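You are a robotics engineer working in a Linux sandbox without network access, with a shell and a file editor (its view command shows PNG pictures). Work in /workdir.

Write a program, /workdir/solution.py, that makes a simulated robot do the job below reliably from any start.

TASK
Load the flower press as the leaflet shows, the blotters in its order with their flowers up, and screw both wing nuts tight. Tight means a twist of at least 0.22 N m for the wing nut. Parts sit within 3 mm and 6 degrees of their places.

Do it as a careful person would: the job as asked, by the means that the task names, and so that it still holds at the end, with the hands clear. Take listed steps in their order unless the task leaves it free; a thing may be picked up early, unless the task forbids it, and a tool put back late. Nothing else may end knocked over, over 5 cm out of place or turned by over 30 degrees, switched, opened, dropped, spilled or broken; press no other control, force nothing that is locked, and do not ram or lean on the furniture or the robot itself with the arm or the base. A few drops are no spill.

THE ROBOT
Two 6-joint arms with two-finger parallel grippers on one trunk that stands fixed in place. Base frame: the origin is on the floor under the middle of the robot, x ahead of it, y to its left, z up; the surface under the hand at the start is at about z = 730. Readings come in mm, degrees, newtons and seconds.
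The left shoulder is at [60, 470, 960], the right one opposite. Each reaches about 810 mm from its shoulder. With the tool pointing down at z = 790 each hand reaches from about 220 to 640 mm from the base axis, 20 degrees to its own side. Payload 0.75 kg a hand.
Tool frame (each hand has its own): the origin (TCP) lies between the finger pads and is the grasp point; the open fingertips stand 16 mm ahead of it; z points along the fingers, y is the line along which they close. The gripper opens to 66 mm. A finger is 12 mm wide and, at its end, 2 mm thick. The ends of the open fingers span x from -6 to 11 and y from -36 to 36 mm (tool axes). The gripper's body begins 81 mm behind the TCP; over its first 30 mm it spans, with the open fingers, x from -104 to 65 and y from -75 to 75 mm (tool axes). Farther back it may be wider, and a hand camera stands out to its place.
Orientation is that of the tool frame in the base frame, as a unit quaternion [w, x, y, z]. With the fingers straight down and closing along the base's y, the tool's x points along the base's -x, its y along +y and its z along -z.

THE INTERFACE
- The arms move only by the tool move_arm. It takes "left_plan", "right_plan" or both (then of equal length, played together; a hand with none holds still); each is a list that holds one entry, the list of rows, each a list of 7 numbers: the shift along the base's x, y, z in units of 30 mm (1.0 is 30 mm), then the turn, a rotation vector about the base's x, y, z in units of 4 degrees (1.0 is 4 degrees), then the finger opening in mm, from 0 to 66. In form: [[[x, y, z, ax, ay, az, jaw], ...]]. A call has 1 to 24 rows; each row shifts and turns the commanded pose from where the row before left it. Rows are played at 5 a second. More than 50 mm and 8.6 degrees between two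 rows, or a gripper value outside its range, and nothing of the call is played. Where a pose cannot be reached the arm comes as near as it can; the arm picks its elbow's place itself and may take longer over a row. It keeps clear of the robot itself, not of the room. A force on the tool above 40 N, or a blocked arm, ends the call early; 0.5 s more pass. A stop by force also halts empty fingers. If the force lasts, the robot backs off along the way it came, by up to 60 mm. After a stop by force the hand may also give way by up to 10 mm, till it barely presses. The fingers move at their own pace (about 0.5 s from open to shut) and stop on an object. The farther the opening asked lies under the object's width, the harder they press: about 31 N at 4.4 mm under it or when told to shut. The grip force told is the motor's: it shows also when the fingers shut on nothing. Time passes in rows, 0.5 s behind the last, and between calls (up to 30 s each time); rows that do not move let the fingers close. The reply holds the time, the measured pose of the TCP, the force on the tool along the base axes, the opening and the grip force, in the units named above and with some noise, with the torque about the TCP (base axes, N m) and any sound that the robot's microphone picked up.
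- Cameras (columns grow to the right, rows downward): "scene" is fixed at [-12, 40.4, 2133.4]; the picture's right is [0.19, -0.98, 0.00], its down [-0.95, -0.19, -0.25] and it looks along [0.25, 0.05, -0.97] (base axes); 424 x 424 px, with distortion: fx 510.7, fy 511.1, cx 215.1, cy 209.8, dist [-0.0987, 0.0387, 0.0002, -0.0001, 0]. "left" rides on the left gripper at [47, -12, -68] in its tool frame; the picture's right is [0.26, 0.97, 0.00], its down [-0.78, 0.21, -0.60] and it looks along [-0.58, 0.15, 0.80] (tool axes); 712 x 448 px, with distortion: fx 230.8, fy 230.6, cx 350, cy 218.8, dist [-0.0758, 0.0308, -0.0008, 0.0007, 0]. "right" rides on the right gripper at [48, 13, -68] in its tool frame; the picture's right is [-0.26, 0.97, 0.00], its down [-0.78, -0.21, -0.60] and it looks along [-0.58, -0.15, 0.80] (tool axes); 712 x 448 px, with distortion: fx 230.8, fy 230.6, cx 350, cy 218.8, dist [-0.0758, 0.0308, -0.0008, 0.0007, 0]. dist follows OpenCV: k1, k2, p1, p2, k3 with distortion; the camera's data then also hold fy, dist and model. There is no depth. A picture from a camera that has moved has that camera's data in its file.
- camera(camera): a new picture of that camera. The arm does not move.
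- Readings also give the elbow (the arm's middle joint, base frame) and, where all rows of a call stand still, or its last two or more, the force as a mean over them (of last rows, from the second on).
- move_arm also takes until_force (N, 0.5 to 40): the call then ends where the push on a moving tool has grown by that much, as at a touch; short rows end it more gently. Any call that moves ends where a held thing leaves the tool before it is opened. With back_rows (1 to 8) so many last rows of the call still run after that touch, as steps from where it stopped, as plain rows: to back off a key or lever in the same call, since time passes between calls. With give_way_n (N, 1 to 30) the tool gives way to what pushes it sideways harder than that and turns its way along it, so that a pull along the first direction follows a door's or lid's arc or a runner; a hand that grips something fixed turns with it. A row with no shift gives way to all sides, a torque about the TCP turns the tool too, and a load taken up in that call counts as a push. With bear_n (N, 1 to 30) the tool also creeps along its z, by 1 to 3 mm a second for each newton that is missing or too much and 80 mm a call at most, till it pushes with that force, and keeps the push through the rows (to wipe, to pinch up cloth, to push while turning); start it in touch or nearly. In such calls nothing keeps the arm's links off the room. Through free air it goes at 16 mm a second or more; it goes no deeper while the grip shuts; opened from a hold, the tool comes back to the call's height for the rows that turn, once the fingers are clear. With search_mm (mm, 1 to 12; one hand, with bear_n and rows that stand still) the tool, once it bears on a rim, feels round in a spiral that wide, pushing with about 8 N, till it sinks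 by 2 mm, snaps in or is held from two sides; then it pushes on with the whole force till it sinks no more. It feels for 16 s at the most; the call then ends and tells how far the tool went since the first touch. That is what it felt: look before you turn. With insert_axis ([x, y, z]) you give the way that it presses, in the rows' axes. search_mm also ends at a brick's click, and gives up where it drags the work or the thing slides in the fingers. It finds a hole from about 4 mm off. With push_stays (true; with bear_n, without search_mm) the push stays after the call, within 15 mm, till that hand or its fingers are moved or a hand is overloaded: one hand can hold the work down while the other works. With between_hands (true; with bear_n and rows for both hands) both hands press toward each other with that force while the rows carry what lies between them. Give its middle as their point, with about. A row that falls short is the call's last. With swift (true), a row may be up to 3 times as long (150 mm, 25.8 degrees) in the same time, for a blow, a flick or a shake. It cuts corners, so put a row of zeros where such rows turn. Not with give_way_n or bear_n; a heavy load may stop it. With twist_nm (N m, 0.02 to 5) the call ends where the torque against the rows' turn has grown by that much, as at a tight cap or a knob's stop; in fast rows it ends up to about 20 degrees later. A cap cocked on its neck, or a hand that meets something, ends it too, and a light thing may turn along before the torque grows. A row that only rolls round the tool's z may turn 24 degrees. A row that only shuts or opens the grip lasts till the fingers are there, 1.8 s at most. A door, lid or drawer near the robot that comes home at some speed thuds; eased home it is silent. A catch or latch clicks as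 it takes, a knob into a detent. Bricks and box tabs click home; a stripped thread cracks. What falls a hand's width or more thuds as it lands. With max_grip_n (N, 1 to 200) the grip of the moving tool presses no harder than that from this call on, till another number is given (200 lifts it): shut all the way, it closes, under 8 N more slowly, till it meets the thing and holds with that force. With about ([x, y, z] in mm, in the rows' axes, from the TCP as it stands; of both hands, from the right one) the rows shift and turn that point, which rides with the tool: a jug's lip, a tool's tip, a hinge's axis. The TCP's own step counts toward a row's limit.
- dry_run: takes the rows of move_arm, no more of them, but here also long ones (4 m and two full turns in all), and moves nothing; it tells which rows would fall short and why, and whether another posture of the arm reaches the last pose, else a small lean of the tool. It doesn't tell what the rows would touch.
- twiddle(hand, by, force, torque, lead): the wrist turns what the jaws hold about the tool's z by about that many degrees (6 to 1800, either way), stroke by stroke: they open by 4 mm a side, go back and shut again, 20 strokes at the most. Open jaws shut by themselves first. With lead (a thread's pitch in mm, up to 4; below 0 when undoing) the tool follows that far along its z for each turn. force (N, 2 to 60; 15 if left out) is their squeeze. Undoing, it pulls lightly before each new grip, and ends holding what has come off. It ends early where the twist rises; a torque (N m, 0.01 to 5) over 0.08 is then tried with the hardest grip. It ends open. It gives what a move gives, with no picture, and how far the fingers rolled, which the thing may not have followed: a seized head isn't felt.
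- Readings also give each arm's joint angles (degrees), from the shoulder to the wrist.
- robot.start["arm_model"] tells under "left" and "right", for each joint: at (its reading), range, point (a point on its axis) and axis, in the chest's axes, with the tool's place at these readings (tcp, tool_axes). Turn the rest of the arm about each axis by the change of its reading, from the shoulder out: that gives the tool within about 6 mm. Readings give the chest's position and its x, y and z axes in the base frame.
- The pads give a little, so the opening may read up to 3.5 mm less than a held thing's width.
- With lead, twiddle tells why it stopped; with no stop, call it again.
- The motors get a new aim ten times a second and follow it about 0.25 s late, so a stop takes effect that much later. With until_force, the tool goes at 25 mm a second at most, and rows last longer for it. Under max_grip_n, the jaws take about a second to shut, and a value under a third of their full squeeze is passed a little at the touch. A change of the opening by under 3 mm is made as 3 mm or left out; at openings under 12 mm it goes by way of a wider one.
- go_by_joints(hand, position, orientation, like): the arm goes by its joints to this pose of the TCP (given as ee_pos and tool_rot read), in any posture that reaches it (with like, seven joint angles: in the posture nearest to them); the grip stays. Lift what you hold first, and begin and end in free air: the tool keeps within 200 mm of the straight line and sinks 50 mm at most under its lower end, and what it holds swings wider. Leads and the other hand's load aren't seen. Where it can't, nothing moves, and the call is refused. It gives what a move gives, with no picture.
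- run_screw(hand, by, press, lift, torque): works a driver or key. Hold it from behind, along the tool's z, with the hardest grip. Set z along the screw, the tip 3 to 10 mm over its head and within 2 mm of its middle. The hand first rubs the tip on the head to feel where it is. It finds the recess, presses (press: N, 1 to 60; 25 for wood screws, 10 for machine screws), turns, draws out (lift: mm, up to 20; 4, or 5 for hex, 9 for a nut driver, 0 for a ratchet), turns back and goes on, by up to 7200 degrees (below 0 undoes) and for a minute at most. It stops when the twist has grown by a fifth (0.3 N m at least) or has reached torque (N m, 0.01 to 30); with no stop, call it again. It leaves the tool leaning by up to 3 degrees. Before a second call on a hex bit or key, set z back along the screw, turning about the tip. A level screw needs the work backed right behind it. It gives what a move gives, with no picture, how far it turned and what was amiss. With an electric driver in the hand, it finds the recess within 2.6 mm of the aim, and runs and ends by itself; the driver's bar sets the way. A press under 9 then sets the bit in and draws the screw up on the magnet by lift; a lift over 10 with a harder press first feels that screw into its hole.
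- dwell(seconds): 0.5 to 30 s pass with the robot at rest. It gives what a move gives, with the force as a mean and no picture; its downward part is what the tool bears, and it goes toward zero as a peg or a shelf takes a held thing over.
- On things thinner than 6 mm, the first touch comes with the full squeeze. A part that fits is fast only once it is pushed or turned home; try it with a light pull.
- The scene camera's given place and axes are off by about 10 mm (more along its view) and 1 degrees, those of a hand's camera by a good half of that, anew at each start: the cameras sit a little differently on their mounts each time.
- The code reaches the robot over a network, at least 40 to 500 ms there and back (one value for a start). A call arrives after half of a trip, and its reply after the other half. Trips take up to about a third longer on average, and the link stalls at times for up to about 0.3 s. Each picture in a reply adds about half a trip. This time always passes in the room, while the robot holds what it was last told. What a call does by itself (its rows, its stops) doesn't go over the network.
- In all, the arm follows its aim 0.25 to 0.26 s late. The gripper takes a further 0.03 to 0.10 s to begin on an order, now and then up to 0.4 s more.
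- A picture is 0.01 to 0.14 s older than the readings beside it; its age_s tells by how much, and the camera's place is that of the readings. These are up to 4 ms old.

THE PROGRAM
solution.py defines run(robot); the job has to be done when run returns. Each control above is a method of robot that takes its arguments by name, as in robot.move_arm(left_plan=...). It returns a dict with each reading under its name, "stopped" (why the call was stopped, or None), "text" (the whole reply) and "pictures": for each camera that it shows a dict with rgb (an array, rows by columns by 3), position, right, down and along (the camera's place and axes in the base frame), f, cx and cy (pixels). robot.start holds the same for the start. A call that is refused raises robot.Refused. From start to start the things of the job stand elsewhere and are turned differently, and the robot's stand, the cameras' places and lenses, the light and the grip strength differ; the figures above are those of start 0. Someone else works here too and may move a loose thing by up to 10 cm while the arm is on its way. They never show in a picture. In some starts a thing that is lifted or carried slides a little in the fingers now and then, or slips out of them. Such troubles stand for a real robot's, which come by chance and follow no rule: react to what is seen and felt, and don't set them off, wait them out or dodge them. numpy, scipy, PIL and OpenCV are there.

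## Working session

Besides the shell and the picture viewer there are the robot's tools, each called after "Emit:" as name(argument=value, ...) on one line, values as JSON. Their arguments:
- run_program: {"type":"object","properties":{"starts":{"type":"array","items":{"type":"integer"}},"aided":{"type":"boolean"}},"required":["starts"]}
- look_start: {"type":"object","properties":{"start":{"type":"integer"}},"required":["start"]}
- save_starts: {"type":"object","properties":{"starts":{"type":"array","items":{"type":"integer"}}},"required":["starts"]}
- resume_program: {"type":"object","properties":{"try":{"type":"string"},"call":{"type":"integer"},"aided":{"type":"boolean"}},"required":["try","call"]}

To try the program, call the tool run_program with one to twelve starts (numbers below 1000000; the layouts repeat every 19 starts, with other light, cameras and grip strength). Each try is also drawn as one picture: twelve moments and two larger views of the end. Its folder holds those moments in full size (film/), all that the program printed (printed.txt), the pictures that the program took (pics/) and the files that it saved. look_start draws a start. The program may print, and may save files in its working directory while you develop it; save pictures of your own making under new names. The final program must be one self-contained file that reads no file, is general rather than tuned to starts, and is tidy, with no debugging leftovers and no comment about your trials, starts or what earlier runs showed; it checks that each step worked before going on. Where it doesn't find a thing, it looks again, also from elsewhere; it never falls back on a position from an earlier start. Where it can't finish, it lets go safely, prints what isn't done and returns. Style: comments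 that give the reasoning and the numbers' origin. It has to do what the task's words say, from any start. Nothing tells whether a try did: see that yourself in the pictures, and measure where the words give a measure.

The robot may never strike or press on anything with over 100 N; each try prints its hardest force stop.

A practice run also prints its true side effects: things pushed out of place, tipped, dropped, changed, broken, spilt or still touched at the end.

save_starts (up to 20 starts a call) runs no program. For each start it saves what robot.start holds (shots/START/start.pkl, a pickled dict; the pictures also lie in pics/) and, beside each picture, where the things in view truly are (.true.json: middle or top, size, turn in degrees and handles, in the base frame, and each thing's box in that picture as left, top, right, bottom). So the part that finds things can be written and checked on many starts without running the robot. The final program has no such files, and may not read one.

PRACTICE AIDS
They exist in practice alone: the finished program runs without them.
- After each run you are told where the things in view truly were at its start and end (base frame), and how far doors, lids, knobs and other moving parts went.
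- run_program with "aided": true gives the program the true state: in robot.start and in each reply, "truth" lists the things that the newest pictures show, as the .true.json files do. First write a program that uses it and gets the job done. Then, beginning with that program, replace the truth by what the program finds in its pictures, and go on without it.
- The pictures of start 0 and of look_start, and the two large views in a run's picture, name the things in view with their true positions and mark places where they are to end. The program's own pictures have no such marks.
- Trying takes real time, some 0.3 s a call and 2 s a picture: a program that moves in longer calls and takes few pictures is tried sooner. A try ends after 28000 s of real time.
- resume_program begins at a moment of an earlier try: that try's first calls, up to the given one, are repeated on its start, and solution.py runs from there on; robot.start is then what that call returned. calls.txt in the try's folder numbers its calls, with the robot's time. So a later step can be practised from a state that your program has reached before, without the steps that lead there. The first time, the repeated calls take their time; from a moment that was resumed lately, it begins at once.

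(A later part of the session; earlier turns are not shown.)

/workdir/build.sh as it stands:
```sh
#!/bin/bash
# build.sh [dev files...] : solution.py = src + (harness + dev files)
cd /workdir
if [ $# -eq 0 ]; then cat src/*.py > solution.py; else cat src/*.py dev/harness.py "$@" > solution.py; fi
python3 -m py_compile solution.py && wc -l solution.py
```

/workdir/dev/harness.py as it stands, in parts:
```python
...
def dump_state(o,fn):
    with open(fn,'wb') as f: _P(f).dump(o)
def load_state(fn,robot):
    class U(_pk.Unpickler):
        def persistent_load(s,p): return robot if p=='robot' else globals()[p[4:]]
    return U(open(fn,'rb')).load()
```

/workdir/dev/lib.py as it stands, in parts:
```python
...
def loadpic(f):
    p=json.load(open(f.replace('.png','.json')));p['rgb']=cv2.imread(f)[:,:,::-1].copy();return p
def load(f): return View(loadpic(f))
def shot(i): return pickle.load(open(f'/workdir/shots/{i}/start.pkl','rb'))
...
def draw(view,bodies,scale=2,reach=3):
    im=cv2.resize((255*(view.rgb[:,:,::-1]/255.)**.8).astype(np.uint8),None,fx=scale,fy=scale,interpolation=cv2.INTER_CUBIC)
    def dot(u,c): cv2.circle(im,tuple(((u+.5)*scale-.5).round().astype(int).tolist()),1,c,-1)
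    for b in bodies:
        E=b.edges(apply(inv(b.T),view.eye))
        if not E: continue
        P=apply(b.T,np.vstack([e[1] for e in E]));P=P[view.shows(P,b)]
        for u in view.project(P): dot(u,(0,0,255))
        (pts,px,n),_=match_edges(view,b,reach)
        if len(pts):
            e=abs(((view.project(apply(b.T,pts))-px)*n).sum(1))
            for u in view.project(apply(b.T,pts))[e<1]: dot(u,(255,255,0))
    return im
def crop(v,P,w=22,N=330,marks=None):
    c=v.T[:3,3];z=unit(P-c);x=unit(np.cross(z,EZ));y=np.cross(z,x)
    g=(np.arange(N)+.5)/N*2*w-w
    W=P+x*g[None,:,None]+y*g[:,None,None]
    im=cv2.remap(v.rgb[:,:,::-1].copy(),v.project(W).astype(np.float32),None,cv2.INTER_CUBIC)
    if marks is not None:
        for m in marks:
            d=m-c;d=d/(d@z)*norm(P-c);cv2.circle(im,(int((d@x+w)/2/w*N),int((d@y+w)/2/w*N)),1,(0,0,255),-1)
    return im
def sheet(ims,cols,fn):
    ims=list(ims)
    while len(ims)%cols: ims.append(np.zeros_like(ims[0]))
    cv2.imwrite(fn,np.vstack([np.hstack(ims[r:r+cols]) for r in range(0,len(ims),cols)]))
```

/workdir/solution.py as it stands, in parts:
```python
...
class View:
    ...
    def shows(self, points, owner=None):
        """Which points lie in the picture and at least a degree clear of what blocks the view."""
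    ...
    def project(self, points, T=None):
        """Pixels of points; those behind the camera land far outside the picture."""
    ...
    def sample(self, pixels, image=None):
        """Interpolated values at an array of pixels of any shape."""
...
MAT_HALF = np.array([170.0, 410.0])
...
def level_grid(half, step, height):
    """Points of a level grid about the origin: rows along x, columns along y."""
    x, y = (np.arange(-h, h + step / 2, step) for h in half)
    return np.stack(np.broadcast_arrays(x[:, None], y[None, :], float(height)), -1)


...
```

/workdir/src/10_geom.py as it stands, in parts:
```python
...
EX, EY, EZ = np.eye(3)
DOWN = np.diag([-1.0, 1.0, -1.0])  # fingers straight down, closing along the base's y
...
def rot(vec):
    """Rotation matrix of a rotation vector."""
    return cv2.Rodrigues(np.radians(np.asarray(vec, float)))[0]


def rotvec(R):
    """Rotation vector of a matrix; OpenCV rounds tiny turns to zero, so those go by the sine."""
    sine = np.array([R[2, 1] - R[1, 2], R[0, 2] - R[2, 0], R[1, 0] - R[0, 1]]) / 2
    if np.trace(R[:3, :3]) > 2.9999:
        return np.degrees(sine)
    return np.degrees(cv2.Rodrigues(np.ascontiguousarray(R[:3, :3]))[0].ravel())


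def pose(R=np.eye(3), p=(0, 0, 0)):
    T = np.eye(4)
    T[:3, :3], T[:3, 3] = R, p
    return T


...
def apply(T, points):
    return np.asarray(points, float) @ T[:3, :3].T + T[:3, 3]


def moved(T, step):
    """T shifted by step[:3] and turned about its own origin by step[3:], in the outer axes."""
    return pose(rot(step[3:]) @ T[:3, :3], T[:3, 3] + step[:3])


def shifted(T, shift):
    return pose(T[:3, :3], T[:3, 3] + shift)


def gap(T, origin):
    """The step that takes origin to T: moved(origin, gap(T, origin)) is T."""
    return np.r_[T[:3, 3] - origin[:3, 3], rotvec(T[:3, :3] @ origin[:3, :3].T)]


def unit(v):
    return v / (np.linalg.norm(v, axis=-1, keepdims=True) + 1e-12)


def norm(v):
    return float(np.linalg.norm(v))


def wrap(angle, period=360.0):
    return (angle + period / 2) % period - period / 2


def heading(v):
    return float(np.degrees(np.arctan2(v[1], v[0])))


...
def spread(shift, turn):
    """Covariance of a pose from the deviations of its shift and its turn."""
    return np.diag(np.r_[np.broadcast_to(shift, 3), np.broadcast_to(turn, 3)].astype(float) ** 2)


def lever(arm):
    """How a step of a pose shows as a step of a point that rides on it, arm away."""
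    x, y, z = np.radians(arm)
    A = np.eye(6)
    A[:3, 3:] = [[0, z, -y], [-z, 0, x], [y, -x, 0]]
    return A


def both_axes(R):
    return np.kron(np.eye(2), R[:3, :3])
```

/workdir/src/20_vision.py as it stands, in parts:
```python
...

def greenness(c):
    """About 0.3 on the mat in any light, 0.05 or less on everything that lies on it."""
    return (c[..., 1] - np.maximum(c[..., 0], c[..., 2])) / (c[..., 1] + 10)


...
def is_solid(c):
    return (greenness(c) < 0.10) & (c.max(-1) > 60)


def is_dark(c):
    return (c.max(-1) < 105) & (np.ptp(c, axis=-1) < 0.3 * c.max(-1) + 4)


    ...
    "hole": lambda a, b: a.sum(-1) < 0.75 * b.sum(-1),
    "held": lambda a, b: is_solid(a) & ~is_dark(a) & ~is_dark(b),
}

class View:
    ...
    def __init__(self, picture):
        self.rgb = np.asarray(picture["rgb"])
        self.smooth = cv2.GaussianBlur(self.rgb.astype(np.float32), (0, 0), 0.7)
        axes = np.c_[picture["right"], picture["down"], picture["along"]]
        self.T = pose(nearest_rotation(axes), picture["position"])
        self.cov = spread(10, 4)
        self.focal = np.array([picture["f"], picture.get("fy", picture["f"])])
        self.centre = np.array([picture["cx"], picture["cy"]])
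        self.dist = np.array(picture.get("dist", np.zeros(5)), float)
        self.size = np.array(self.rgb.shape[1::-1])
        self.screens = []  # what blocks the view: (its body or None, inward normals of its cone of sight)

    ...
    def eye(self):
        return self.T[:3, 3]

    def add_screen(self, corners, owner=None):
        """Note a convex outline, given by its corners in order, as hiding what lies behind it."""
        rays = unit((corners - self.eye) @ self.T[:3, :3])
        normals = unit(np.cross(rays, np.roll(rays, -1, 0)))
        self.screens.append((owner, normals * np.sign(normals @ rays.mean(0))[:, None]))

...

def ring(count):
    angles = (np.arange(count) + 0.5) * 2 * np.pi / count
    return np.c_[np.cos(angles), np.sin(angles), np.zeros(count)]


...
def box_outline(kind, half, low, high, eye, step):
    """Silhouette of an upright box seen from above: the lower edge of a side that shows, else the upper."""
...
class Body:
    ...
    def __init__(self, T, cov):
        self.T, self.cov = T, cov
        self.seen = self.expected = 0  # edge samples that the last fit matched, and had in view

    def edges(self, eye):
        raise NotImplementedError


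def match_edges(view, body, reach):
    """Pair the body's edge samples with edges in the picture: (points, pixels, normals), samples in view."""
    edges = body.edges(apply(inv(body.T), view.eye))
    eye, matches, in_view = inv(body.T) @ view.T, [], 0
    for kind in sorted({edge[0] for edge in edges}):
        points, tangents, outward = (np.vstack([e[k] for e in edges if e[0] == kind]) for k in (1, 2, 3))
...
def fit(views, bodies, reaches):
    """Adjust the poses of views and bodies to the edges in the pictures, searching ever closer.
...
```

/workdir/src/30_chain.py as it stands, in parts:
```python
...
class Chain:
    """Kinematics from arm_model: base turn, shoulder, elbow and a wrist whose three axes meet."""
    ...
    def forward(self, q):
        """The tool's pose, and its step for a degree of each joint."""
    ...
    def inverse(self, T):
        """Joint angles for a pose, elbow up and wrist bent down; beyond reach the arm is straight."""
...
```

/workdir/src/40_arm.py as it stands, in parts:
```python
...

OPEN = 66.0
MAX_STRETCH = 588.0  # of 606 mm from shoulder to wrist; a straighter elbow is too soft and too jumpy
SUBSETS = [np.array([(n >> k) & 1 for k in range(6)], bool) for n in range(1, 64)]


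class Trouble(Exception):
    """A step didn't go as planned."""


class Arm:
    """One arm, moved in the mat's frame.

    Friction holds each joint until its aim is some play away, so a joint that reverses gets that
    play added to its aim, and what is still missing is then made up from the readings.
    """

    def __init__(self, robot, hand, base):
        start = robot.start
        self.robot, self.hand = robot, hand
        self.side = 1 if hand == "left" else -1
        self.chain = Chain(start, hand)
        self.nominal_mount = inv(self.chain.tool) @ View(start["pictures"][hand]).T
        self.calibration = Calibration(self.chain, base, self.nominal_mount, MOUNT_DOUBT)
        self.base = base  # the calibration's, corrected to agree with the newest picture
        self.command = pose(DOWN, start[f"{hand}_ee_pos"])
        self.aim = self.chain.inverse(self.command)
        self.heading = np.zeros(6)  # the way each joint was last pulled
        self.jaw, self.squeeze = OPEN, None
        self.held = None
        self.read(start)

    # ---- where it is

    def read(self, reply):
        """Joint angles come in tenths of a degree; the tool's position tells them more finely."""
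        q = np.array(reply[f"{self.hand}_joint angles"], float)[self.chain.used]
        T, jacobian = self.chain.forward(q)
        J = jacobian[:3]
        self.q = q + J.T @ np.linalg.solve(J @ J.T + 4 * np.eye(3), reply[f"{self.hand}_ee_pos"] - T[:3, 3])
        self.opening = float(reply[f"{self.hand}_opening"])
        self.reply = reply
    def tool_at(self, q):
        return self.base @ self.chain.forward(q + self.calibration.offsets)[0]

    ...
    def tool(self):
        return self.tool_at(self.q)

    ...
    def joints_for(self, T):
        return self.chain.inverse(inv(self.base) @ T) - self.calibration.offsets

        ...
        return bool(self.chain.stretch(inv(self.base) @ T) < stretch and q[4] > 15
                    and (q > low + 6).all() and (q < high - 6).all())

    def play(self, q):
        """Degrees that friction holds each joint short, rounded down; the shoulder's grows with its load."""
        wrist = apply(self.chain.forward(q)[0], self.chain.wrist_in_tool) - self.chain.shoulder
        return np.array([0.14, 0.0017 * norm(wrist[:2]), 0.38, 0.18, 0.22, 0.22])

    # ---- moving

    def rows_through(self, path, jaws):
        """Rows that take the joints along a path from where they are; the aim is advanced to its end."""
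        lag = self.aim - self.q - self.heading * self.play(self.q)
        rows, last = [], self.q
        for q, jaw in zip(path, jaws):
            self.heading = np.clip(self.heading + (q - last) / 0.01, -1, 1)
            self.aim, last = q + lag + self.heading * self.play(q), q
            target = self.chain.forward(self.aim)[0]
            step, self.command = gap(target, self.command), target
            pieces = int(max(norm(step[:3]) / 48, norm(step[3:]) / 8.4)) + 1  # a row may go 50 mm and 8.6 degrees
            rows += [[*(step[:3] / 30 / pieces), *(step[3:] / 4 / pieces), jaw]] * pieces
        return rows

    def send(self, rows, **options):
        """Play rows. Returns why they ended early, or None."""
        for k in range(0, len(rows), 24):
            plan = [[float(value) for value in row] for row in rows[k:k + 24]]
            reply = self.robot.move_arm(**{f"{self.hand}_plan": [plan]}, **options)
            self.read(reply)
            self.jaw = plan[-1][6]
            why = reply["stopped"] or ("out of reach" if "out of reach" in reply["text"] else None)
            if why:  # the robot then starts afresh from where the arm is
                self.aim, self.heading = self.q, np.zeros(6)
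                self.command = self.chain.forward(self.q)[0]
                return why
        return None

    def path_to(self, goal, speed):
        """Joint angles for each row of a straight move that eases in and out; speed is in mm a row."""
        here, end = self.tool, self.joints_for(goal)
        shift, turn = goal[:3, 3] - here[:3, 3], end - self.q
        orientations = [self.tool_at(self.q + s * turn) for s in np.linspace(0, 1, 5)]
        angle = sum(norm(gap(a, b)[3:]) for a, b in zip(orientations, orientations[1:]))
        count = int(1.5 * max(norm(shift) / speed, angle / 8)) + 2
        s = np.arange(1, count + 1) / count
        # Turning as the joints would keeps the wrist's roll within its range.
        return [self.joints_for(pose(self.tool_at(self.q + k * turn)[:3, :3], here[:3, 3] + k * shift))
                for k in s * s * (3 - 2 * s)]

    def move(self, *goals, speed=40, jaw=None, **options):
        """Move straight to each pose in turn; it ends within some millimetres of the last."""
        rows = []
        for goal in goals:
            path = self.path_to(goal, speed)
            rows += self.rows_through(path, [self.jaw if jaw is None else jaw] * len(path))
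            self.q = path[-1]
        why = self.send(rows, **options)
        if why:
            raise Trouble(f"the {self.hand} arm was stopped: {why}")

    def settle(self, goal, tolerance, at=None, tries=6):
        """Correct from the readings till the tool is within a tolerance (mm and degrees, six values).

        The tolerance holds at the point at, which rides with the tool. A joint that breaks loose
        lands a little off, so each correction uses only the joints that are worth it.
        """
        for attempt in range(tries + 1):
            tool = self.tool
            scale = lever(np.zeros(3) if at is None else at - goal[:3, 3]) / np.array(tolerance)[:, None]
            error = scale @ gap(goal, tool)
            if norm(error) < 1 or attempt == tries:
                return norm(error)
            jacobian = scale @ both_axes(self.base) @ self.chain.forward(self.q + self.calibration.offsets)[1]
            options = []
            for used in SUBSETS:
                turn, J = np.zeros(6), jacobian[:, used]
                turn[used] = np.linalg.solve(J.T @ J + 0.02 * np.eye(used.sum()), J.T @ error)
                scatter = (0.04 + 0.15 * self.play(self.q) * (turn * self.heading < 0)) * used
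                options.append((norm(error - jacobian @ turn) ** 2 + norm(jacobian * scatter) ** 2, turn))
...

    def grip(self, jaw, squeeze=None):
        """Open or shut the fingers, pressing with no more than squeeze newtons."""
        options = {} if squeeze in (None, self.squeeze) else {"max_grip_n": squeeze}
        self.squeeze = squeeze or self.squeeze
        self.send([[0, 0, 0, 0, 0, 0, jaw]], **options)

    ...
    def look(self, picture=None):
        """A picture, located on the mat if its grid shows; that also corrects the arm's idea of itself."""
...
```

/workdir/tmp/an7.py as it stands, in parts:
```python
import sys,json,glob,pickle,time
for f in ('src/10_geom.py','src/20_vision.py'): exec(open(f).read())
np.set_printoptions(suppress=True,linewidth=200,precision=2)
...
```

View /workdir/tmp/a.png

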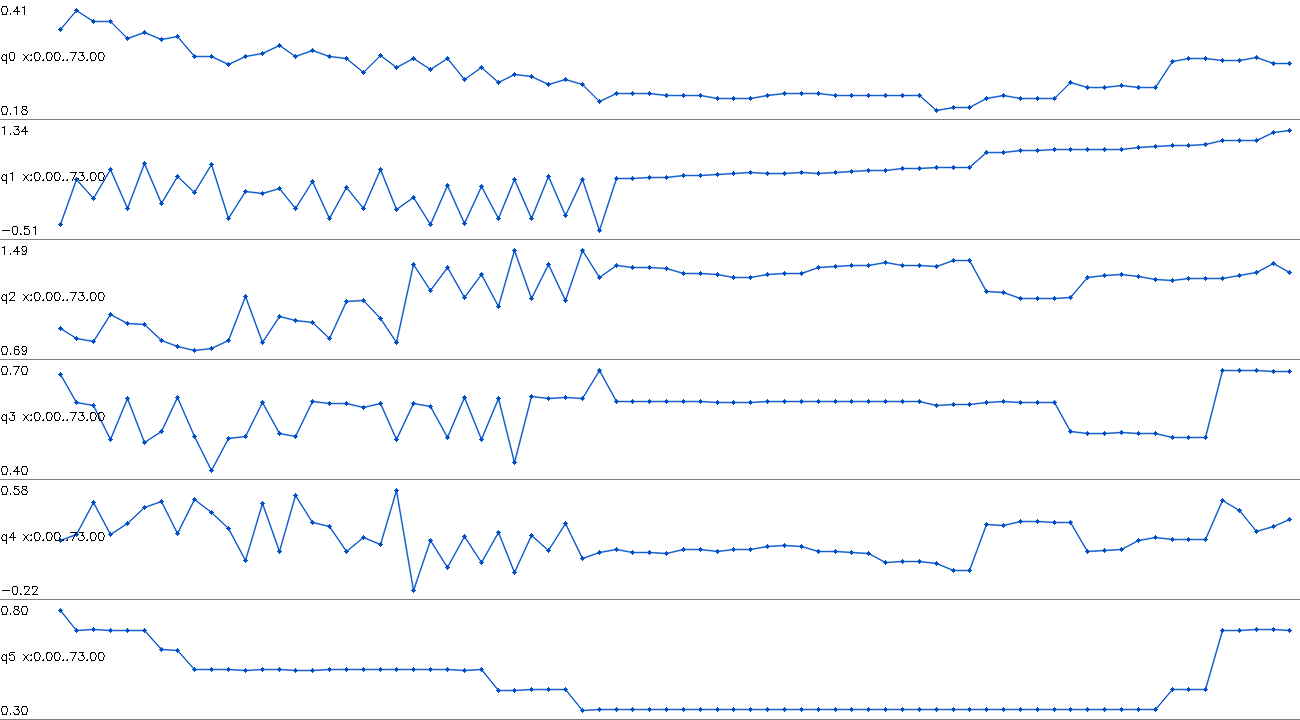

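```bash
cd /workdir && python3 - <<'EOF'
s=open('src/40_arm.py').read()
a=s.index('OPEN = 66.0'); b=s.index('class Arm:')
s=s[:a]+'''OPEN = 66.0
MAX_STRETCH = 588.0  # of 606 mm from shoulder to wrist; a straighter elbow is too soft and too jumpy
SCATTER = np.array([0.07, 0.13, 0.2, 0.12, 0.16, 0.12])  # degrees by which each joint's landing varies


class Trouble(Exception):
    """A step didn't go as planned."""


class Friction:
    """How far each joint trails its aim: by its sag, and by its play in the direction it last moved.

    Both differ from arm to arm, so a small Kalman filter for each joint learns them on the way.
    """

    def __init__(self, chain):
        self.chain = chain
        self.state = np.tile([0.0, 1.0], (6, 1))  # sag in degrees, play as a multiple of the usual
        self.cov = np.tile(np.diag([0.6, 0.3]) ** 2, (6, 1, 1))

    def usual_play(self, q):
        """Degrees; the shoulder's friction grows with its load."""
        wrist = apply(self.chain.forward(q)[0], self.chain.wrist_in_tool) - self.chain.shoulder
        return np.array([0.15, 0.0019 * norm(wrist[:2]), 0.3, 0.17, 0.22, 0.22])

    def lag(self, q, travel):
        """The lag after this much travel one way. An idle joint's aim stays amid its play, where it sticks."""
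        return self.state[:, 0] + self.state[:, 1] * self.usual_play(q) * np.clip(travel / (0.5 * SCATTER), -1, 1)

    def learn(self, before, q, aim, travel):
        """Take in where a move ended; travel is how far each joint was to go since it last reversed."""
        play, distance = self.usual_play(q), norm((q - before)[:5])
        for j in range(6):
            self.cov[j, 0, 0] += 0.06 ** 2 + min(0.03 * distance, 0.4) ** 2  # sag changes with the posture
            slack = aim[j] - q[j] - self.state[j, 0]
            way = travel[j] if abs(travel[j]) > 0.5 else q[j] - before[j]
            if abs(way) < 0.06:  # it stuck, which is news only if it was pulled beyond its play
                if abs(slack) < self.state[j, 1] * play[j]:
                    continue
                way = slack
            row = np.array([1, np.sign(way) * play[j]])
            surprise = aim[j] - q[j] - row @ self.state[j]
            self.cov[j, 0, 0] += max(0, abs(surprise) - 2.5 * SCATTER[j]) ** 2
            gain = self.cov[j] @ row / (row @ self.cov[j] @ row + SCATTER[j] ** 2)
            self.state[j] += gain * surprise
            self.state[j, 1] = np.clip(self.state[j, 1], 0.4, 1.8)
            self.cov[j] -= np.outer(gain, row @ self.cov[j])


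'''+s[b:]
s=s.replace('''    """One arm, moved in the mat's frame.

    Friction holds each joint until its aim is some play away, so a joint that reverses gets that
    play added to its aim, and what is still missing is then made up from the readings.
    """''','''    """One arm, moved in the mat's frame; its aim leads each joint by what friction will hold back."""''')
s=s.replace('''        self.aim = self.chain.inverse(self.command)
        self.heading = np.zeros(6)  # the way each joint was last pulled
''','''        self.friction = Friction(self.chain)
''')
a=s.index('    def play(self, q):'); b=s.index('    def grip(self')
s=s[:a]+'''    # ---- moving

    def send(self, rows, **options):
        """Play rows. Returns why they ended early, or None."""
        for k in range(0, len(rows), 24):
            plan = [[float(value) for value in row] for row in rows[k:k + 24]]
            reply = self.robot.move_arm(**{f"{self.hand}_plan": [plan]}, **options)
            self.read(reply)
            self.jaw = plan[-1][6]
            why = reply["stopped"] or ("out of reach" if "out of reach" in reply["text"] else None)
            if why:  # the robot then starts afresh from where the arm is
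                self.command = self.chain.forward(self.q)[0]
                return why
        return None

    def follow(self, path, jaw=None, free=True):
        """Take the joints along a path, a row for each point; free tells that nothing will hold them up."""
        before = last = self.q
        rows, travel = [], np.zeros(6)
        for q in path:
            travel = np.where(travel * (q - last) >= 0, travel, 0) + q - last
            aim, last = q + self.friction.lag(q, travel), q
            target = self.chain.forward(aim)[0]
            step, self.command = gap(target, self.command), target
            pieces = int(max(norm(step[:3]) / 48, norm(step[3:]) / 8.4)) + 1  # a row may go 50 mm and 8.6 degrees
            rows += [[*(step[:3] / 30 / pieces), *(step[3:] / 4 / pieces), self.jaw if jaw is None else jaw]] * pieces
        why = self.send(rows)
        if why:
            raise Trouble(f"the {self.hand} arm was stopped: {why}")
        if free:
            self.friction.learn(before, self.q, aim, travel)

    def move(self, *goals, speed=40, jaw=None, free=True):
        """Move straight to each pose in turn, easing in and out, at up to speed mm a row."""
        path = [self.q]
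        for goal in goals:
            q, here = path[-1], self.tool_at(path[-1])
            shift, turn = goal[:3, 3] - here[:3, 3], self.joints_for(goal) - q
            stages = [self.tool_at(q + s * turn) for s in np.linspace(0, 1, 5)]
            angle = sum(norm(gap(a, b)[3:]) for a, b in zip(stages, stages[1:]))
            count = int(1.5 * max(norm(shift) / speed, angle / 8)) + 2
            s = np.arange(1, count + 1) / count
            # Turning as the joints would keeps the wrist's roll within its range.
            path += [self.joints_for(pose(self.tool_at(q + k * turn)[:3, :3], here[:3, 3] + k * shift))
                     for k in s * s * (3 - 2 * s)]
        self.follow(path[1:], jaw, free)

    def settle(self, goal, tolerance, at=None, tries=8, free=True):
        """Correct from the readings till the tool is within a tolerance (mm and degrees, six values).

        The tolerance holds at the point at, which rides with the tool. Every move lands about
        0.5 mm off at random, so a fine tolerance takes a few tries. Returns the miss in tolerances.
        """
        scale = lever(np.zeros(3) if at is None else at - goal[:3, 3]) / np.array(tolerance)[:, None]
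        for attempt in range(tries + 1):
            error = scale @ gap(goal, self.tool)
            if norm(error) < 1 or attempt == tries:
                return norm(error)
            jacobian = scale @ both_axes(self.base) @ self.chain.forward(self.q + self.calibration.offsets)[1]
            turn = np.linalg.solve(jacobian.T @ jacobian + DAMP * np.eye(6), jacobian.T @ error)
            self.follow([self.q + k * turn for k in ((0.5, 0.85, 1) if norm(turn) > 0.8 else (1,))], free=free)

'''+s[b:]
s=s.replace("OPEN = 66.0\n","OPEN = 66.0\nDAMP = 1.0\n")
open('src/40_arm.py','w').write(s)
EOF
cat > tmp/t5.py <<'EOF'
exec(open('/workdir/dev/lib.py').read())
class Fake:
    def __init__(s,seed):
        s.start=S;s.rng=np.random.default_rng(seed);s.ch=Chain(S,'left');s.q=s.ch.home.copy();s.T=pose(DOWN,S['left_ee_pos']);s.T0=s.T;s.nz=np.zeros(6);s.n=0
        s.p=np.array([.18,1,.3,.17,.22,.25])*s.rng.uniform(.6,1.4,6);s.A=s.rng.normal(0,.012,(6,6));s.c=s.rng.normal(0,.4,6)
    def move_arm(s,left_plan,**k):
        s.n+=1
        for r in left_plan[0]:
            s.T=moved(s.T,np.r_[np.array(r[:3])*30,np.array(r[3:6])*4]);g=gap(s.T,s.T0)
            if norm(g[:3])>1.5 or norm(g[3:])>.5: s.T0=s.T;s.nz=s.rng.normal(0,1,6)*[.55,.55,.55,.13,.13,.13]
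            a=s.ch.inverse(moved(s.T,s.nz))-s.c-s.A@(s.q-s.ch.home);s.q=np.clip(s.q,a-s.p,a+s.p)
        T=s.ch.forward(s.q)[0]
        return {'left_joint angles':np.insert(s.q,2,0).round(1),'left_ee_pos':T[:3,3].round(1),'left_opening':66,'stopped':None,'text':''}
S=shot(0)
def trial(tol):
    N=[];Dn=[]
    for seed in range(8):
        R=Fake(seed);arm=Arm(R,'left',np.eye(4));rng=np.random.default_rng(seed)
        for k in range(10):
            T=pose(rot(EZ*-90)@DOWN,[440,110,830]+rng.uniform(-20,20,3));arm.move(shifted(T,[0,60,30]));arm.move(T);n=R.n
            arm.settle(T,tol,at=T[:3,3]-[0,30,12],tries=20);N.append(R.n-n)
            G=shifted(T,-3*EZ);arm.move(G);Dn.append(gap(arm.tool,G))
    return '%.1f %d'%(np.mean(N),np.percentile(N,90)),np.sqrt((np.array(Dn)**2).mean(0))
if __name__=='__main__':
    for DAMP in(.05,1,4):
        print(DAMP,trial((.6,.6,1.5,1,1,.4)),trial((.35,.35,1.5,1,1,3)),trial((1.5,1.5,1.2,1,1,1)))
EOF
python3 tmp/t5.py
```

```text
0.05 ('4.5 8', array([0.73, 0.67, 1.21, 0.18, 0.19, 0.13])) ('8.9 20', array([0.65, 0.62, 1.3 , 0.19, 0.2 , 0.12])) ('1.9 4', array([0.63, 0.72, 1.31, 0.2 , 0.21, 0.15]))
1 ('4.7 10', array([0.63, 0.69, 1.13, 0.17, 0.19, 0.14])) ('9.8 20', array([0.72, 0.63, 1.09, 0.18, 0.2 , 0.14])) ('1.8 4', array([0.73, 0.61, 0.99, 0.15, 0.17, 0.16]))
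4 ('4.0 8', array([0.69, 0.76, 1.34, 0.17, 0.17, 0.13])) ('10.6 20', array([0.65, 0.56, 1.16, 0.16, 0.18, 0.15])) ('1.9 4', array([0.74, 0.7 , 1.26, 0.18, 0.2 , 0.15]))
```

```bash
cd /workdir && sed -i '/^DAMP = 1.0$/d; s/DAMP \* np.eye(6)/np.eye(6)/' src/40_arm.py
cat >> dev/lib.py <<'EOF'
exec(open('/workdir/dev/harness.py').read())
EOF
cat > tmp/t6.py <<'EOF'
exec(open('/workdir/dev/lib.py').read())
ALL={}
for st in (0,6,11,17):
    d=f'runs/006_start{st}';arms={a.hand:a for a in load_state(d+'/arms.pkl',None)};V=[]
    for f in sorted(glob.glob(d+'/pics/*.png')):
        h=f[:-4].split('_')[-1]
        if h=='scene':continue
        v=arms[h].look(loadpic(f));v.f=f;V.append(v)
    ALL[st]=V;print([(v.f[-13:-4],v.locked) for v in V[:8]])
dump_state(ALL,'tmp/views6.pkl')
EOF
python3 tmp/t6.py; cat > tmp/t7.py <<'EOF'
exec(open('/workdir/dev/lib.py').read())
ALL=load_state('tmp/views6.pkl',None);ims=[]
for st,V in ALL.items():
    P=level_grid(MAT_HALF+[50,40],1,10);best=np.zeros(P.shape[:2]);im=np.zeros(P.shape,np.float32)
    for v in V[:8]:
        if not v.locked: continue
        d=v.eye-P;q=d[...,2]/np.linalg.norm(d,axis=-1)**3*v.shows(P);m=q>best;best[m]=q[m];im[m]=v.sample(v.project(P))[m]
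    ims.append(im[::-1,::-1,::-1].astype(np.uint8))
sheet(ims,2,'tmp/a.png')
EOF
python3 tmp/t7.py
```

```text
[('/000_left', True), ('000_right', True), ('002_right', True), ('005_right', True), ('007_right', True), ('/010_left', True), ('/012_left', True), ('/015_left', True)]
[('/000_left', True), ('000_right', True), ('002_right', True), ('005_right', True), ('007_right', True), ('/010_left', True), ('/012_left', True), ('/015_left', True)]
[('/000_left', True), ('000_right', True), ('002_right', True), ('005_right', True), ('007_right', True), ('/011_left', True), ('/013_left', True), ('/016_left', True)]
[('/000_left', True), ('000_right', True), ('002_right', True), ('005_right', True), ('007_right', True), ('/010_left', True), ('/013_left', True), ('/015_left', True)]
```

View /workdir/tmp/a.png

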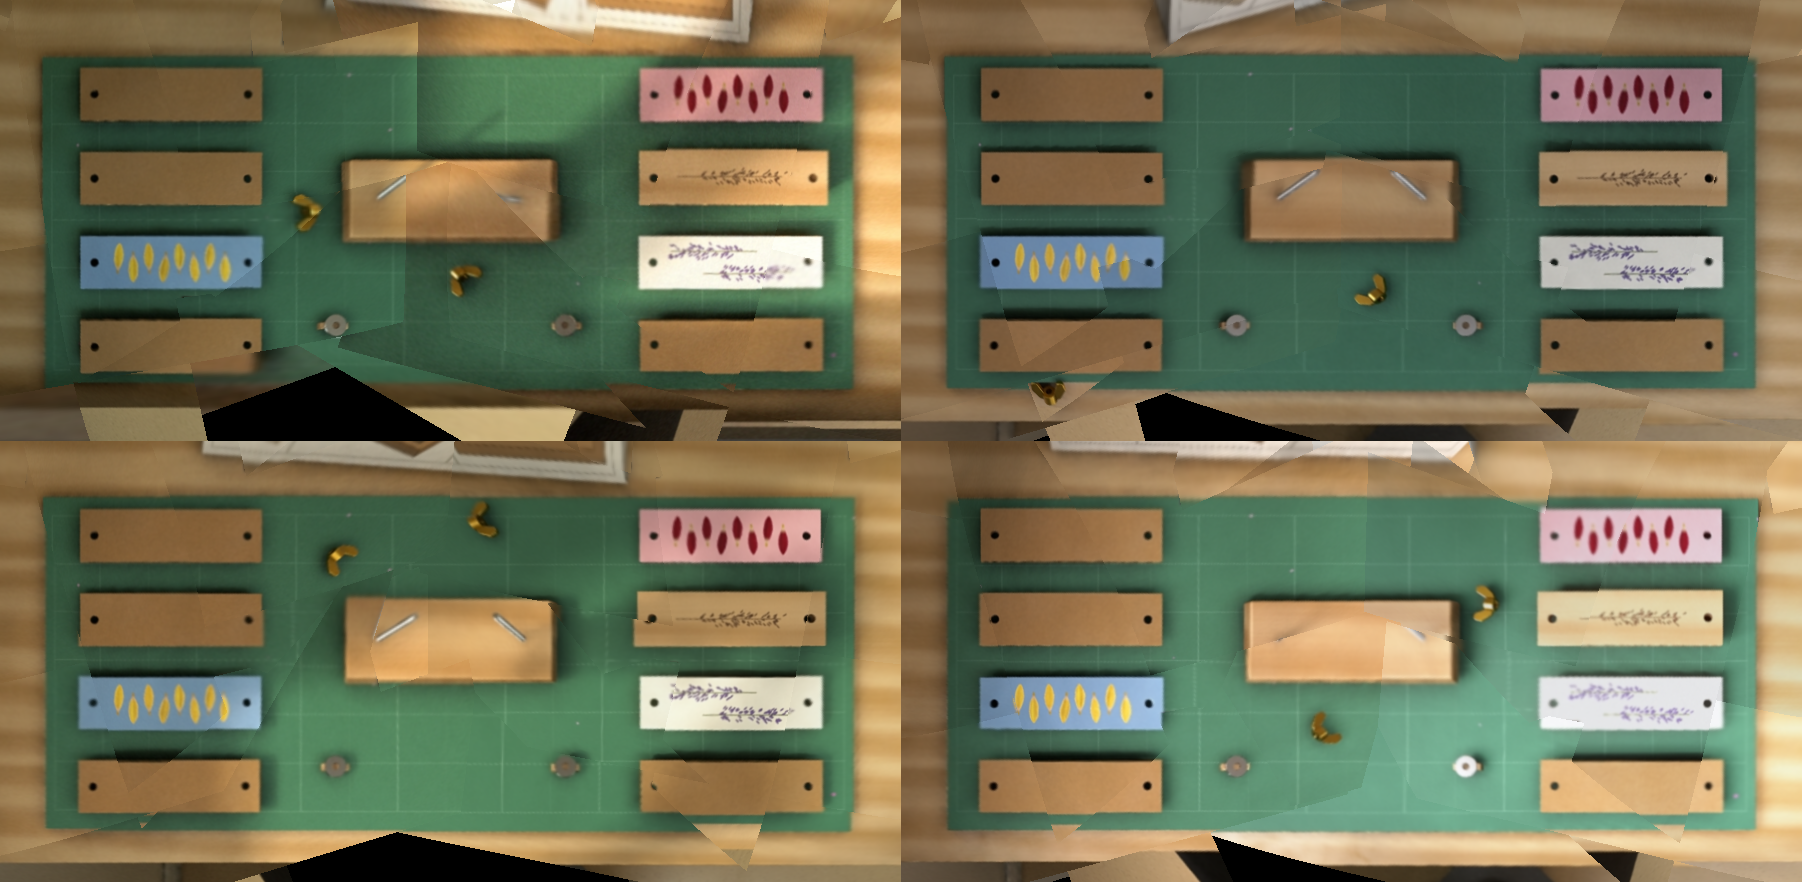

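```bash
cd /workdir && cat > tmp/t8.py <<'EOF'
exec(open('/workdir/dev/lib.py').read())
for i in range(19):
    S=shot(i);o=[]
    for c in('scene','left','right'):
        a=S['pictures'][c]['rgb'].astype(float).reshape(-1,3);m=(a[:,1]>1.25*a[:,0]+3)&(a[:,1]>1.03*a[:,2])
        r=a[m]/a[m][:,1:2];o+=[np.median(r,0)[[0,2]],np.percentile(r[:,2],[5,95]),int(np.median(a[m][:,1]))]
    print(i,*o)
EOF
python3 tmp/t8.py
```

```text
0 [0.63 0.74] [0.69 0.78] 96 [0.6  0.73] [0.67 0.77] 92 [0.64 0.73] [0.68 0.9 ] 82
1 [0.62 0.72] [0.69 0.76] 100 [0.62 0.72] [0.69 0.75] 104 [0.62 0.74] [0.71 0.93] 121
2 [0.67 0.73] [0.7  0.76] 106 [0.66 0.71] [0.69 0.75] 139 [0.67 0.71] [0.69 0.88] 154
3 [0.65 0.75] [0.71 0.79] 114 [0.62 0.78] [0.75 0.81] 117 [0.64 0.77] [0.74 0.96] 113
4 [0.65 0.75] [0.72 0.95] 103 [0.64 0.73] [0.71 0.76] 87 [0.67 0.74] [0.72 0.93] 116
5 [0.66 0.73] [0.69 0.93] 97 [0.65 0.7 ] [0.68 0.72] 110 [0.62 0.77] [0.75 0.8 ] 122
6 [0.62 0.79] [0.76 0.86] 92 [0.62 0.8 ] [0.78 0.83] 92 [0.6  0.82] [0.8  0.85] 92
7 [0.63 0.78] [0.75 0.83] 101 [0.63 0.77] [0.75 0.8 ] 102 [0.63 0.81] [0.79 0.84] 112
8 [0.67 0.73] [0.7  0.76] 117 [0.64 0.76] [0.73 0.8 ] 121 [0.66 0.75] [0.72 0.94] 114
9 [0.64 0.8 ] [0.77 0.84] 102 [0.61 0.8 ] [0.78 0.83] 98 [0.66 0.78] [0.75 0.81] 97
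10 [0.65 0.76] [0.74 0.8 ] 90 [0.61 0.78] [0.76 0.81] 89 [0.64 0.77] [0.75 0.84] 87
11 [0.66 0.71] [0.69 0.75] 120 [0.63 0.71] [0.69 0.75] 131 [0.62 0.71] [0.7 0.9] 131
12 [0.65 0.74] [0.72 0.94] 107 [0.62 0.75] [0.72 0.78] 88 [0.65 0.76] [0.73 0.92] 108
13 [0.59 0.78] [0.74 0.82] 115 [0.62 0.74] [0.72 0.77] 111 [0.59 0.78] [0.76 0.82] 115
14 [0.58 0.78] [0.75 0.82] 75 [0.6  0.78] [0.76 0.81] 95 [0.59 0.79] [0.78 0.83] 103
15 [0.64 0.75] [0.72 0.79] 90 [0.62 0.79] [0.76 0.81] 103 [0.6  0.82] [0.79 0.85] 110
16 [0.61 0.79] [0.76 0.82] 88 [0.61 0.79] [0.77 0.82] 103 [0.61 0.79] [0.77 0.82] 103
17 [0.64 0.8 ] [0.76 0.83] 140 [0.65 0.79] [0.76 0.81] 138 [0.65 0.83] [0.79 0.84] 157
18 [0.62 0.76] [0.73 0.79] 105 [0.63 0.75] [0.72 0.78] 103 [0.63 0.75] [0.72 0.94] 97
```

```bash
cd /workdir && python3 - <<'EOF'
s=open('src/20_vision.py').read()
s=s.replace('''def greenness(c):
    """About 0.3 on the mat in any light, 0.05 or less on everything that lies on it."""''','''def balanced(rgb):
    """The picture without its colour cast: scaled so that the mat has red 0.65 and blue 0.73 of its green."""
    c = rgb[::4, ::4].reshape(-1, 3)
    mat = c[(c[:, 1] > 1.25 * c[:, 0] + 3) & (c[:, 1] > 1.1 * c[:, 2])]
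    if len(mat) < 500:
        return rgb
    return rgb * np.float32([0.65, 1, 0.73] / np.median(mat / mat[:, 1:2], 0))


def greenness(c):
    """About 0.25 on the mat in any light, 0.05 or less on everything that lies on it."""''')
s=s.replace('''        self.rgb = np.asarray(picture["rgb"])
        self.smooth = cv2.GaussianBlur(self.rgb.astype(np.float32), (0, 0), 0.7)''','''        self.rgb = balanced(np.asarray(picture["rgb"], np.float32))
        self.smooth = cv2.GaussianBlur(self.rgb, (0, 0), 0.7)''')
s=s.replace('''        """Note a convex outline, given by its corners in order, as hiding what lies behind it."""
        rays = unit((corners - self.eye) @ self.T[:3, :3])
        normals = unit(np.cross(rays, np.roll(rays, -1, 0)))
        self.screens.append((owner, normals * np.sign(normals @ rays.mean(0))[:, None]))''','''        """Note a convex thing, given by its corners, as hiding what lies behind it."""
        rays = unit((corners - self.eye) @ self.T[:3, :3])
        normals = np.array([unit(np.cross(a, b)) for a in rays for b in rays if a @ b < 1 - 1e-9])
        self.screens.append((owner, normals[(normals @ rays.T).min(1) > -1e-9]))''')
s=s.replace('''def ring(count):''','''def box_corners(half, low, high):
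    return np.array([[x, y, z] for x in (-half[0], half[0]) for y in (-half[1], half[1]) for z in (low, high)])


def ring(count):''')
s=s.replace('''    "held": lambda a, b: is_solid(a) & ~is_dark(a) & ~is_dark(b),
''','''    "any": lambda a, b: is_solid(a),
''')
s=s.replace('''        self.seen = self.expected = 0  # edge samples that the last fit matched, and had in view

''','''        self.seen = self.expected = 0  # edge samples that the last fit matched, and had in view

    @property
    def place(self):
        return self.T[:3, 3]

    @property
    def share(self):
        return self.seen / max(self.expected, 1)

''')
open('src/20_vision.py','w').write(s)
EOF
sed -i 's/v.rgb\[:,:,::-1\].copy(),v.project/np.clip(v.rgb[:,:,::-1],0,255).astype(np.uint8),v.project/; s/(255\*(view.rgb\[:,:,::-1\]\/255.)\*\*.8)/(255*np.clip(view.rgb[:,:,::-1]\/255.,0,1)**.8)/' dev/lib.py
cat > src/50_parts.py <<'EOF'
# ---------------------------------------------------------------- the parts
# Their sizes were measured in the hand cameras' pictures.

SHEET_HALF = np.array([26.0, 90.0])
THICKNESS = {"card": 4.0, "white": 3.4, "pink": 3.4, "blue": 3.4, "board": 12.0}
BOLT_Y = 76.0  # bolts and holes lie this far from the middle; 6 mm bolts in 8 mm holes
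BOLT_TOP = 70.0
BASE_HALF = np.array([39.8, 104.7])
BASE_LOW, BASE_TOP = 4.0, 16.0  # it stands on feet
SHEET_RISER = 10.0


class Sheet(Body):
    """A card, a blotter or the top board. Origin in the middle of its top, y along it."""

    def __init__(self, kind, T):
        super().__init__(T, spread([4, 4, 4], [1, 1, 3]))
        self.kind, self.thick = kind, THICKNESS[kind]
        self.backdrop = "solid"  # the kind of its edges: against the mat, or against anything

    def edges(self, eye):
        return box_outline(self.backdrop, SHEET_HALF, -self.thick, 0, eye, 4)

    def corners(self):
        return apply(self.T, box_corners(SHEET_HALF, -self.thick, 0))

    def holes(self):
        """The lower ends of its two holes."""
        return apply(self.T, [[0, -BOLT_Y, -self.thick], [0, BOLT_Y, -self.thick]])


class Press(Body):
    """The base with its bolts and what is stacked on it. Origin on the mat under its middle, y along it."""

    def __init__(self, T):
        super().__init__(T, spread([4, 4, 0.05], [0.03, 0.03, 3]))
        self.top = BASE_TOP

    def edges(self, eye):
        return box_outline("solid", BASE_HALF, BASE_LOW, BASE_TOP - 0.6, eye, 4)  # its top edges are rounded

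    def stack(self):
        return apply(self.T, box_corners(SHEET_HALF, BASE_TOP, self.top))

    def bolt(self, end, height=BOLT_TOP):
        return apply(self.T, [0, end * BOLT_Y, height])


def sheet_kind(colour_at):
    """Which sheet shows at a place; colour_at gives the colours at points of the sheet's frame."""
    along = np.arange(-44, 45, 2.0)[:, None] * EY
    margin = np.vstack([colour_at(along + x * EX) for x in (-22, 22)])  # bare of flowers and print
    red, green, blue = np.median(margin, 0)
    if greenness(np.array([red, green, blue])) > 0.12:
        return None
    if blue > 1.1 * red:
        return "blue"
    if blue < 0.7 * red and blue < 0.83 * green:
        # Wood and card are alike in colour, but the top board has a dark sprig printed along its middle.
        middle = np.array([colour_at(along + x * EX)[:, 0] for x in range(-6, 7, 2)]).min(0)
        return "board" if (middle < 0.8 * margin[:, 0].reshape(2, -1).min(0)).mean() > 0.35 else "card"
    return "pink" if red > 1.09 * green else "white"


class Overview:
    """The mat from above at a millimetre a pixel, each spot from the picture that shows it best."""

    HALF = MAT_HALF + [70, 60]

    def __init__(self, views, height=SHEET_RISER):
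        self.views = views
        self.points = level_grid(self.HALF, 1, height)
        self.rgb = np.zeros(self.points.shape, np.float32)
        best = np.zeros(self.points.shape[:2])
        for view in views:
            sight = view.eye - self.points
            quality = sight[..., 2] / np.linalg.norm(sight, axis=-1) ** 3 * view.shows(self.points)
            better = quality > best
            best[better], self.rgb[better] = quality[better], view.sample(view.project(self.points[better]))
        self.on_mat = (abs(self.points[..., :2]) < MAT_HALF - 7).all(-1) & (best > 0)

    def colour_at(self, points):
        index = np.clip(np.round(points[..., :2] + self.HALF), 0, 2 * self.HALF).astype(int)
        return self.rgb[index[..., 0], index[..., 1]]

    def blobs(self, mask, thinnest):
        """Rectangles round the patches of a mask: (pose with y along the long side, width, length, pixels)."""
        kernel = cv2.getStructuringElement(cv2.MORPH_ELLIPSE, (thinnest, thinnest))
        count, labels = cv2.connectedComponents(cv2.morphologyEx(mask.astype(np.uint8), cv2.MORPH_OPEN, kernel))
        for label in range(1, count):
            patch = labels == label
            middle, size, angle = cv2.minAreaRect(self.points[patch][:, :2].astype(np.float32))
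            angle = wrap(angle + (90 if size[0] > size[1] else 0), 180)
            yield pose(rot(EZ * angle), [*middle, 0]), min(size), max(size), patch

    def boards(self, width, length):
        """Poses of the patches on the mat that have about this size; a thick thing's sides add to it."""
        mask = (greenness(self.rgb) < 0.12) & (self.rgb.max(-1) > 45) & self.on_mat
        return [T for T, w, l, _ in self.blobs(mask, 31) if -6 < w - width < 16 and -10 < l - length < 20]

    def sheets(self):
        found = []
        for T in self.boards(*2 * SHEET_HALF):
            kind = sheet_kind(lambda points: self.colour_at(apply(T, points)))
            if kind:
                found.append(Sheet(kind, shifted(T, (SHEET_RISER + THICKNESS[kind]) * EZ)))
        return found

    def press(self):
        found = self.boards(*2 * BASE_HALF)
        return Press(found[0]) if found else None


EOF
cat > tmp/t7.py <<'EOF'
exec(open('/workdir/dev/lib.py').read())
ALL=load_state('tmp/views6.pkl',None);ims=[]
for st,V in ALL.items():
    t=time.time();O=Overview(V[:8]);p=O.press();print(p.place,heading(p.T[:3,0]),time.time()-t)
    fit(V[:8],[p],(8,4,2));print(p.place,heading(p.T[:3,0]),p.seen,p.share)
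    for s in O.sheets():
        p0=s.place.copy();fit([v for v in V[:8] if v.shows(s.place)],[s],(8,4,2));print(s.kind,p0,s.place,rotvec(s.T),s.seen,'%.2f'%s.share)
EOF
python3 tmp/t6.py >/dev/null; python3 tmp/t7.py
```

```text
[19.  -0.5  0. ] 0.0 2.9254133701324463
[20.02  0.14  0.05] -0.018624886528485766 640 0.912981455064194
white [ -41.  -284.5   13.4] [ -41.6  -279.91   13.86] [-0.06  0.07 -0.  ] 360 0.88
board [  43.5 -290.    22. ] [  41.42 -279.83   22.5 ] [-0.16 -0.14 -0.08] 455 0.89
[20.81  0.42  0.  ] 0.33311125636100763 3.1566853523254395
[19.99 -0.11  0.06] 0.03908360728595696 614 0.9504643962848297
[21.  0.  0.] 0.0 2.792600631713867
[19.96  0.04  0.08] 0.01802908142258304 648 0.9217638691322901
white [ -41.5 -275.    13.4] [ -41.43 -280.05   13.47] [0.06 0.74 0.01] 352 0.90
[19.5 -1.   0. ] 0.0 2.7999043464660645
[20.02 -0.11  0.06] 0.03317187663170153 669 0.8943850267379679
card [-125.33 -274.49   14.  ] [-124.82 -279.83   14.61] [ 0.03 -1.09 -0.04] 318 0.84
white [ -41.  -285.    13.4] [ -41.55 -279.93   13.84] [-0.12  0.13  0.01] 397 0.96
board [  44.  -273.5   22. ] [  41.5  -279.88   22.31] [-0.02 -0.08 -0.02] 554 0.90
pink [ 125.5 -274.    13.4] [ 124.59 -279.92   13.95] [-0.07  1.44 -0.06] 509 0.74
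```

```bash
cd /workdir && cat > tmp/t9.py <<'EOF'
exec(open('/workdir/dev/lib.py').read())
ALL=load_state('tmp/views6.pkl',None);ims=[]
for st,V in list(ALL.items())[:2]:
    O=Overview(V[:8]);m=(greenness(O.rgb) < 0.12) & (O.rgb.max(-1) > 45) & O.on_mat
    im=np.clip(O.rgb,0,255).astype(np.uint8);im[~m]//=4;ims.append(im[::-1,::-1,::-1])
    print([(round(w),round(l)) for T,w,l,_ in O.blobs(m,31)])
sheet(ims,1,'tmp/a.png')
EOF
python3 tmp/t9.py
```

```text
[(59, 161), (57, 159), (56, 177), (55, 157), (86, 219), (59, 178), (55, 155), (58, 161), (56, 157)]
[(56, 155), (53, 155), (54, 160), (54, 156), (87, 221), (56, 157), (54, 153), (55, 156), (56, 157)]
```

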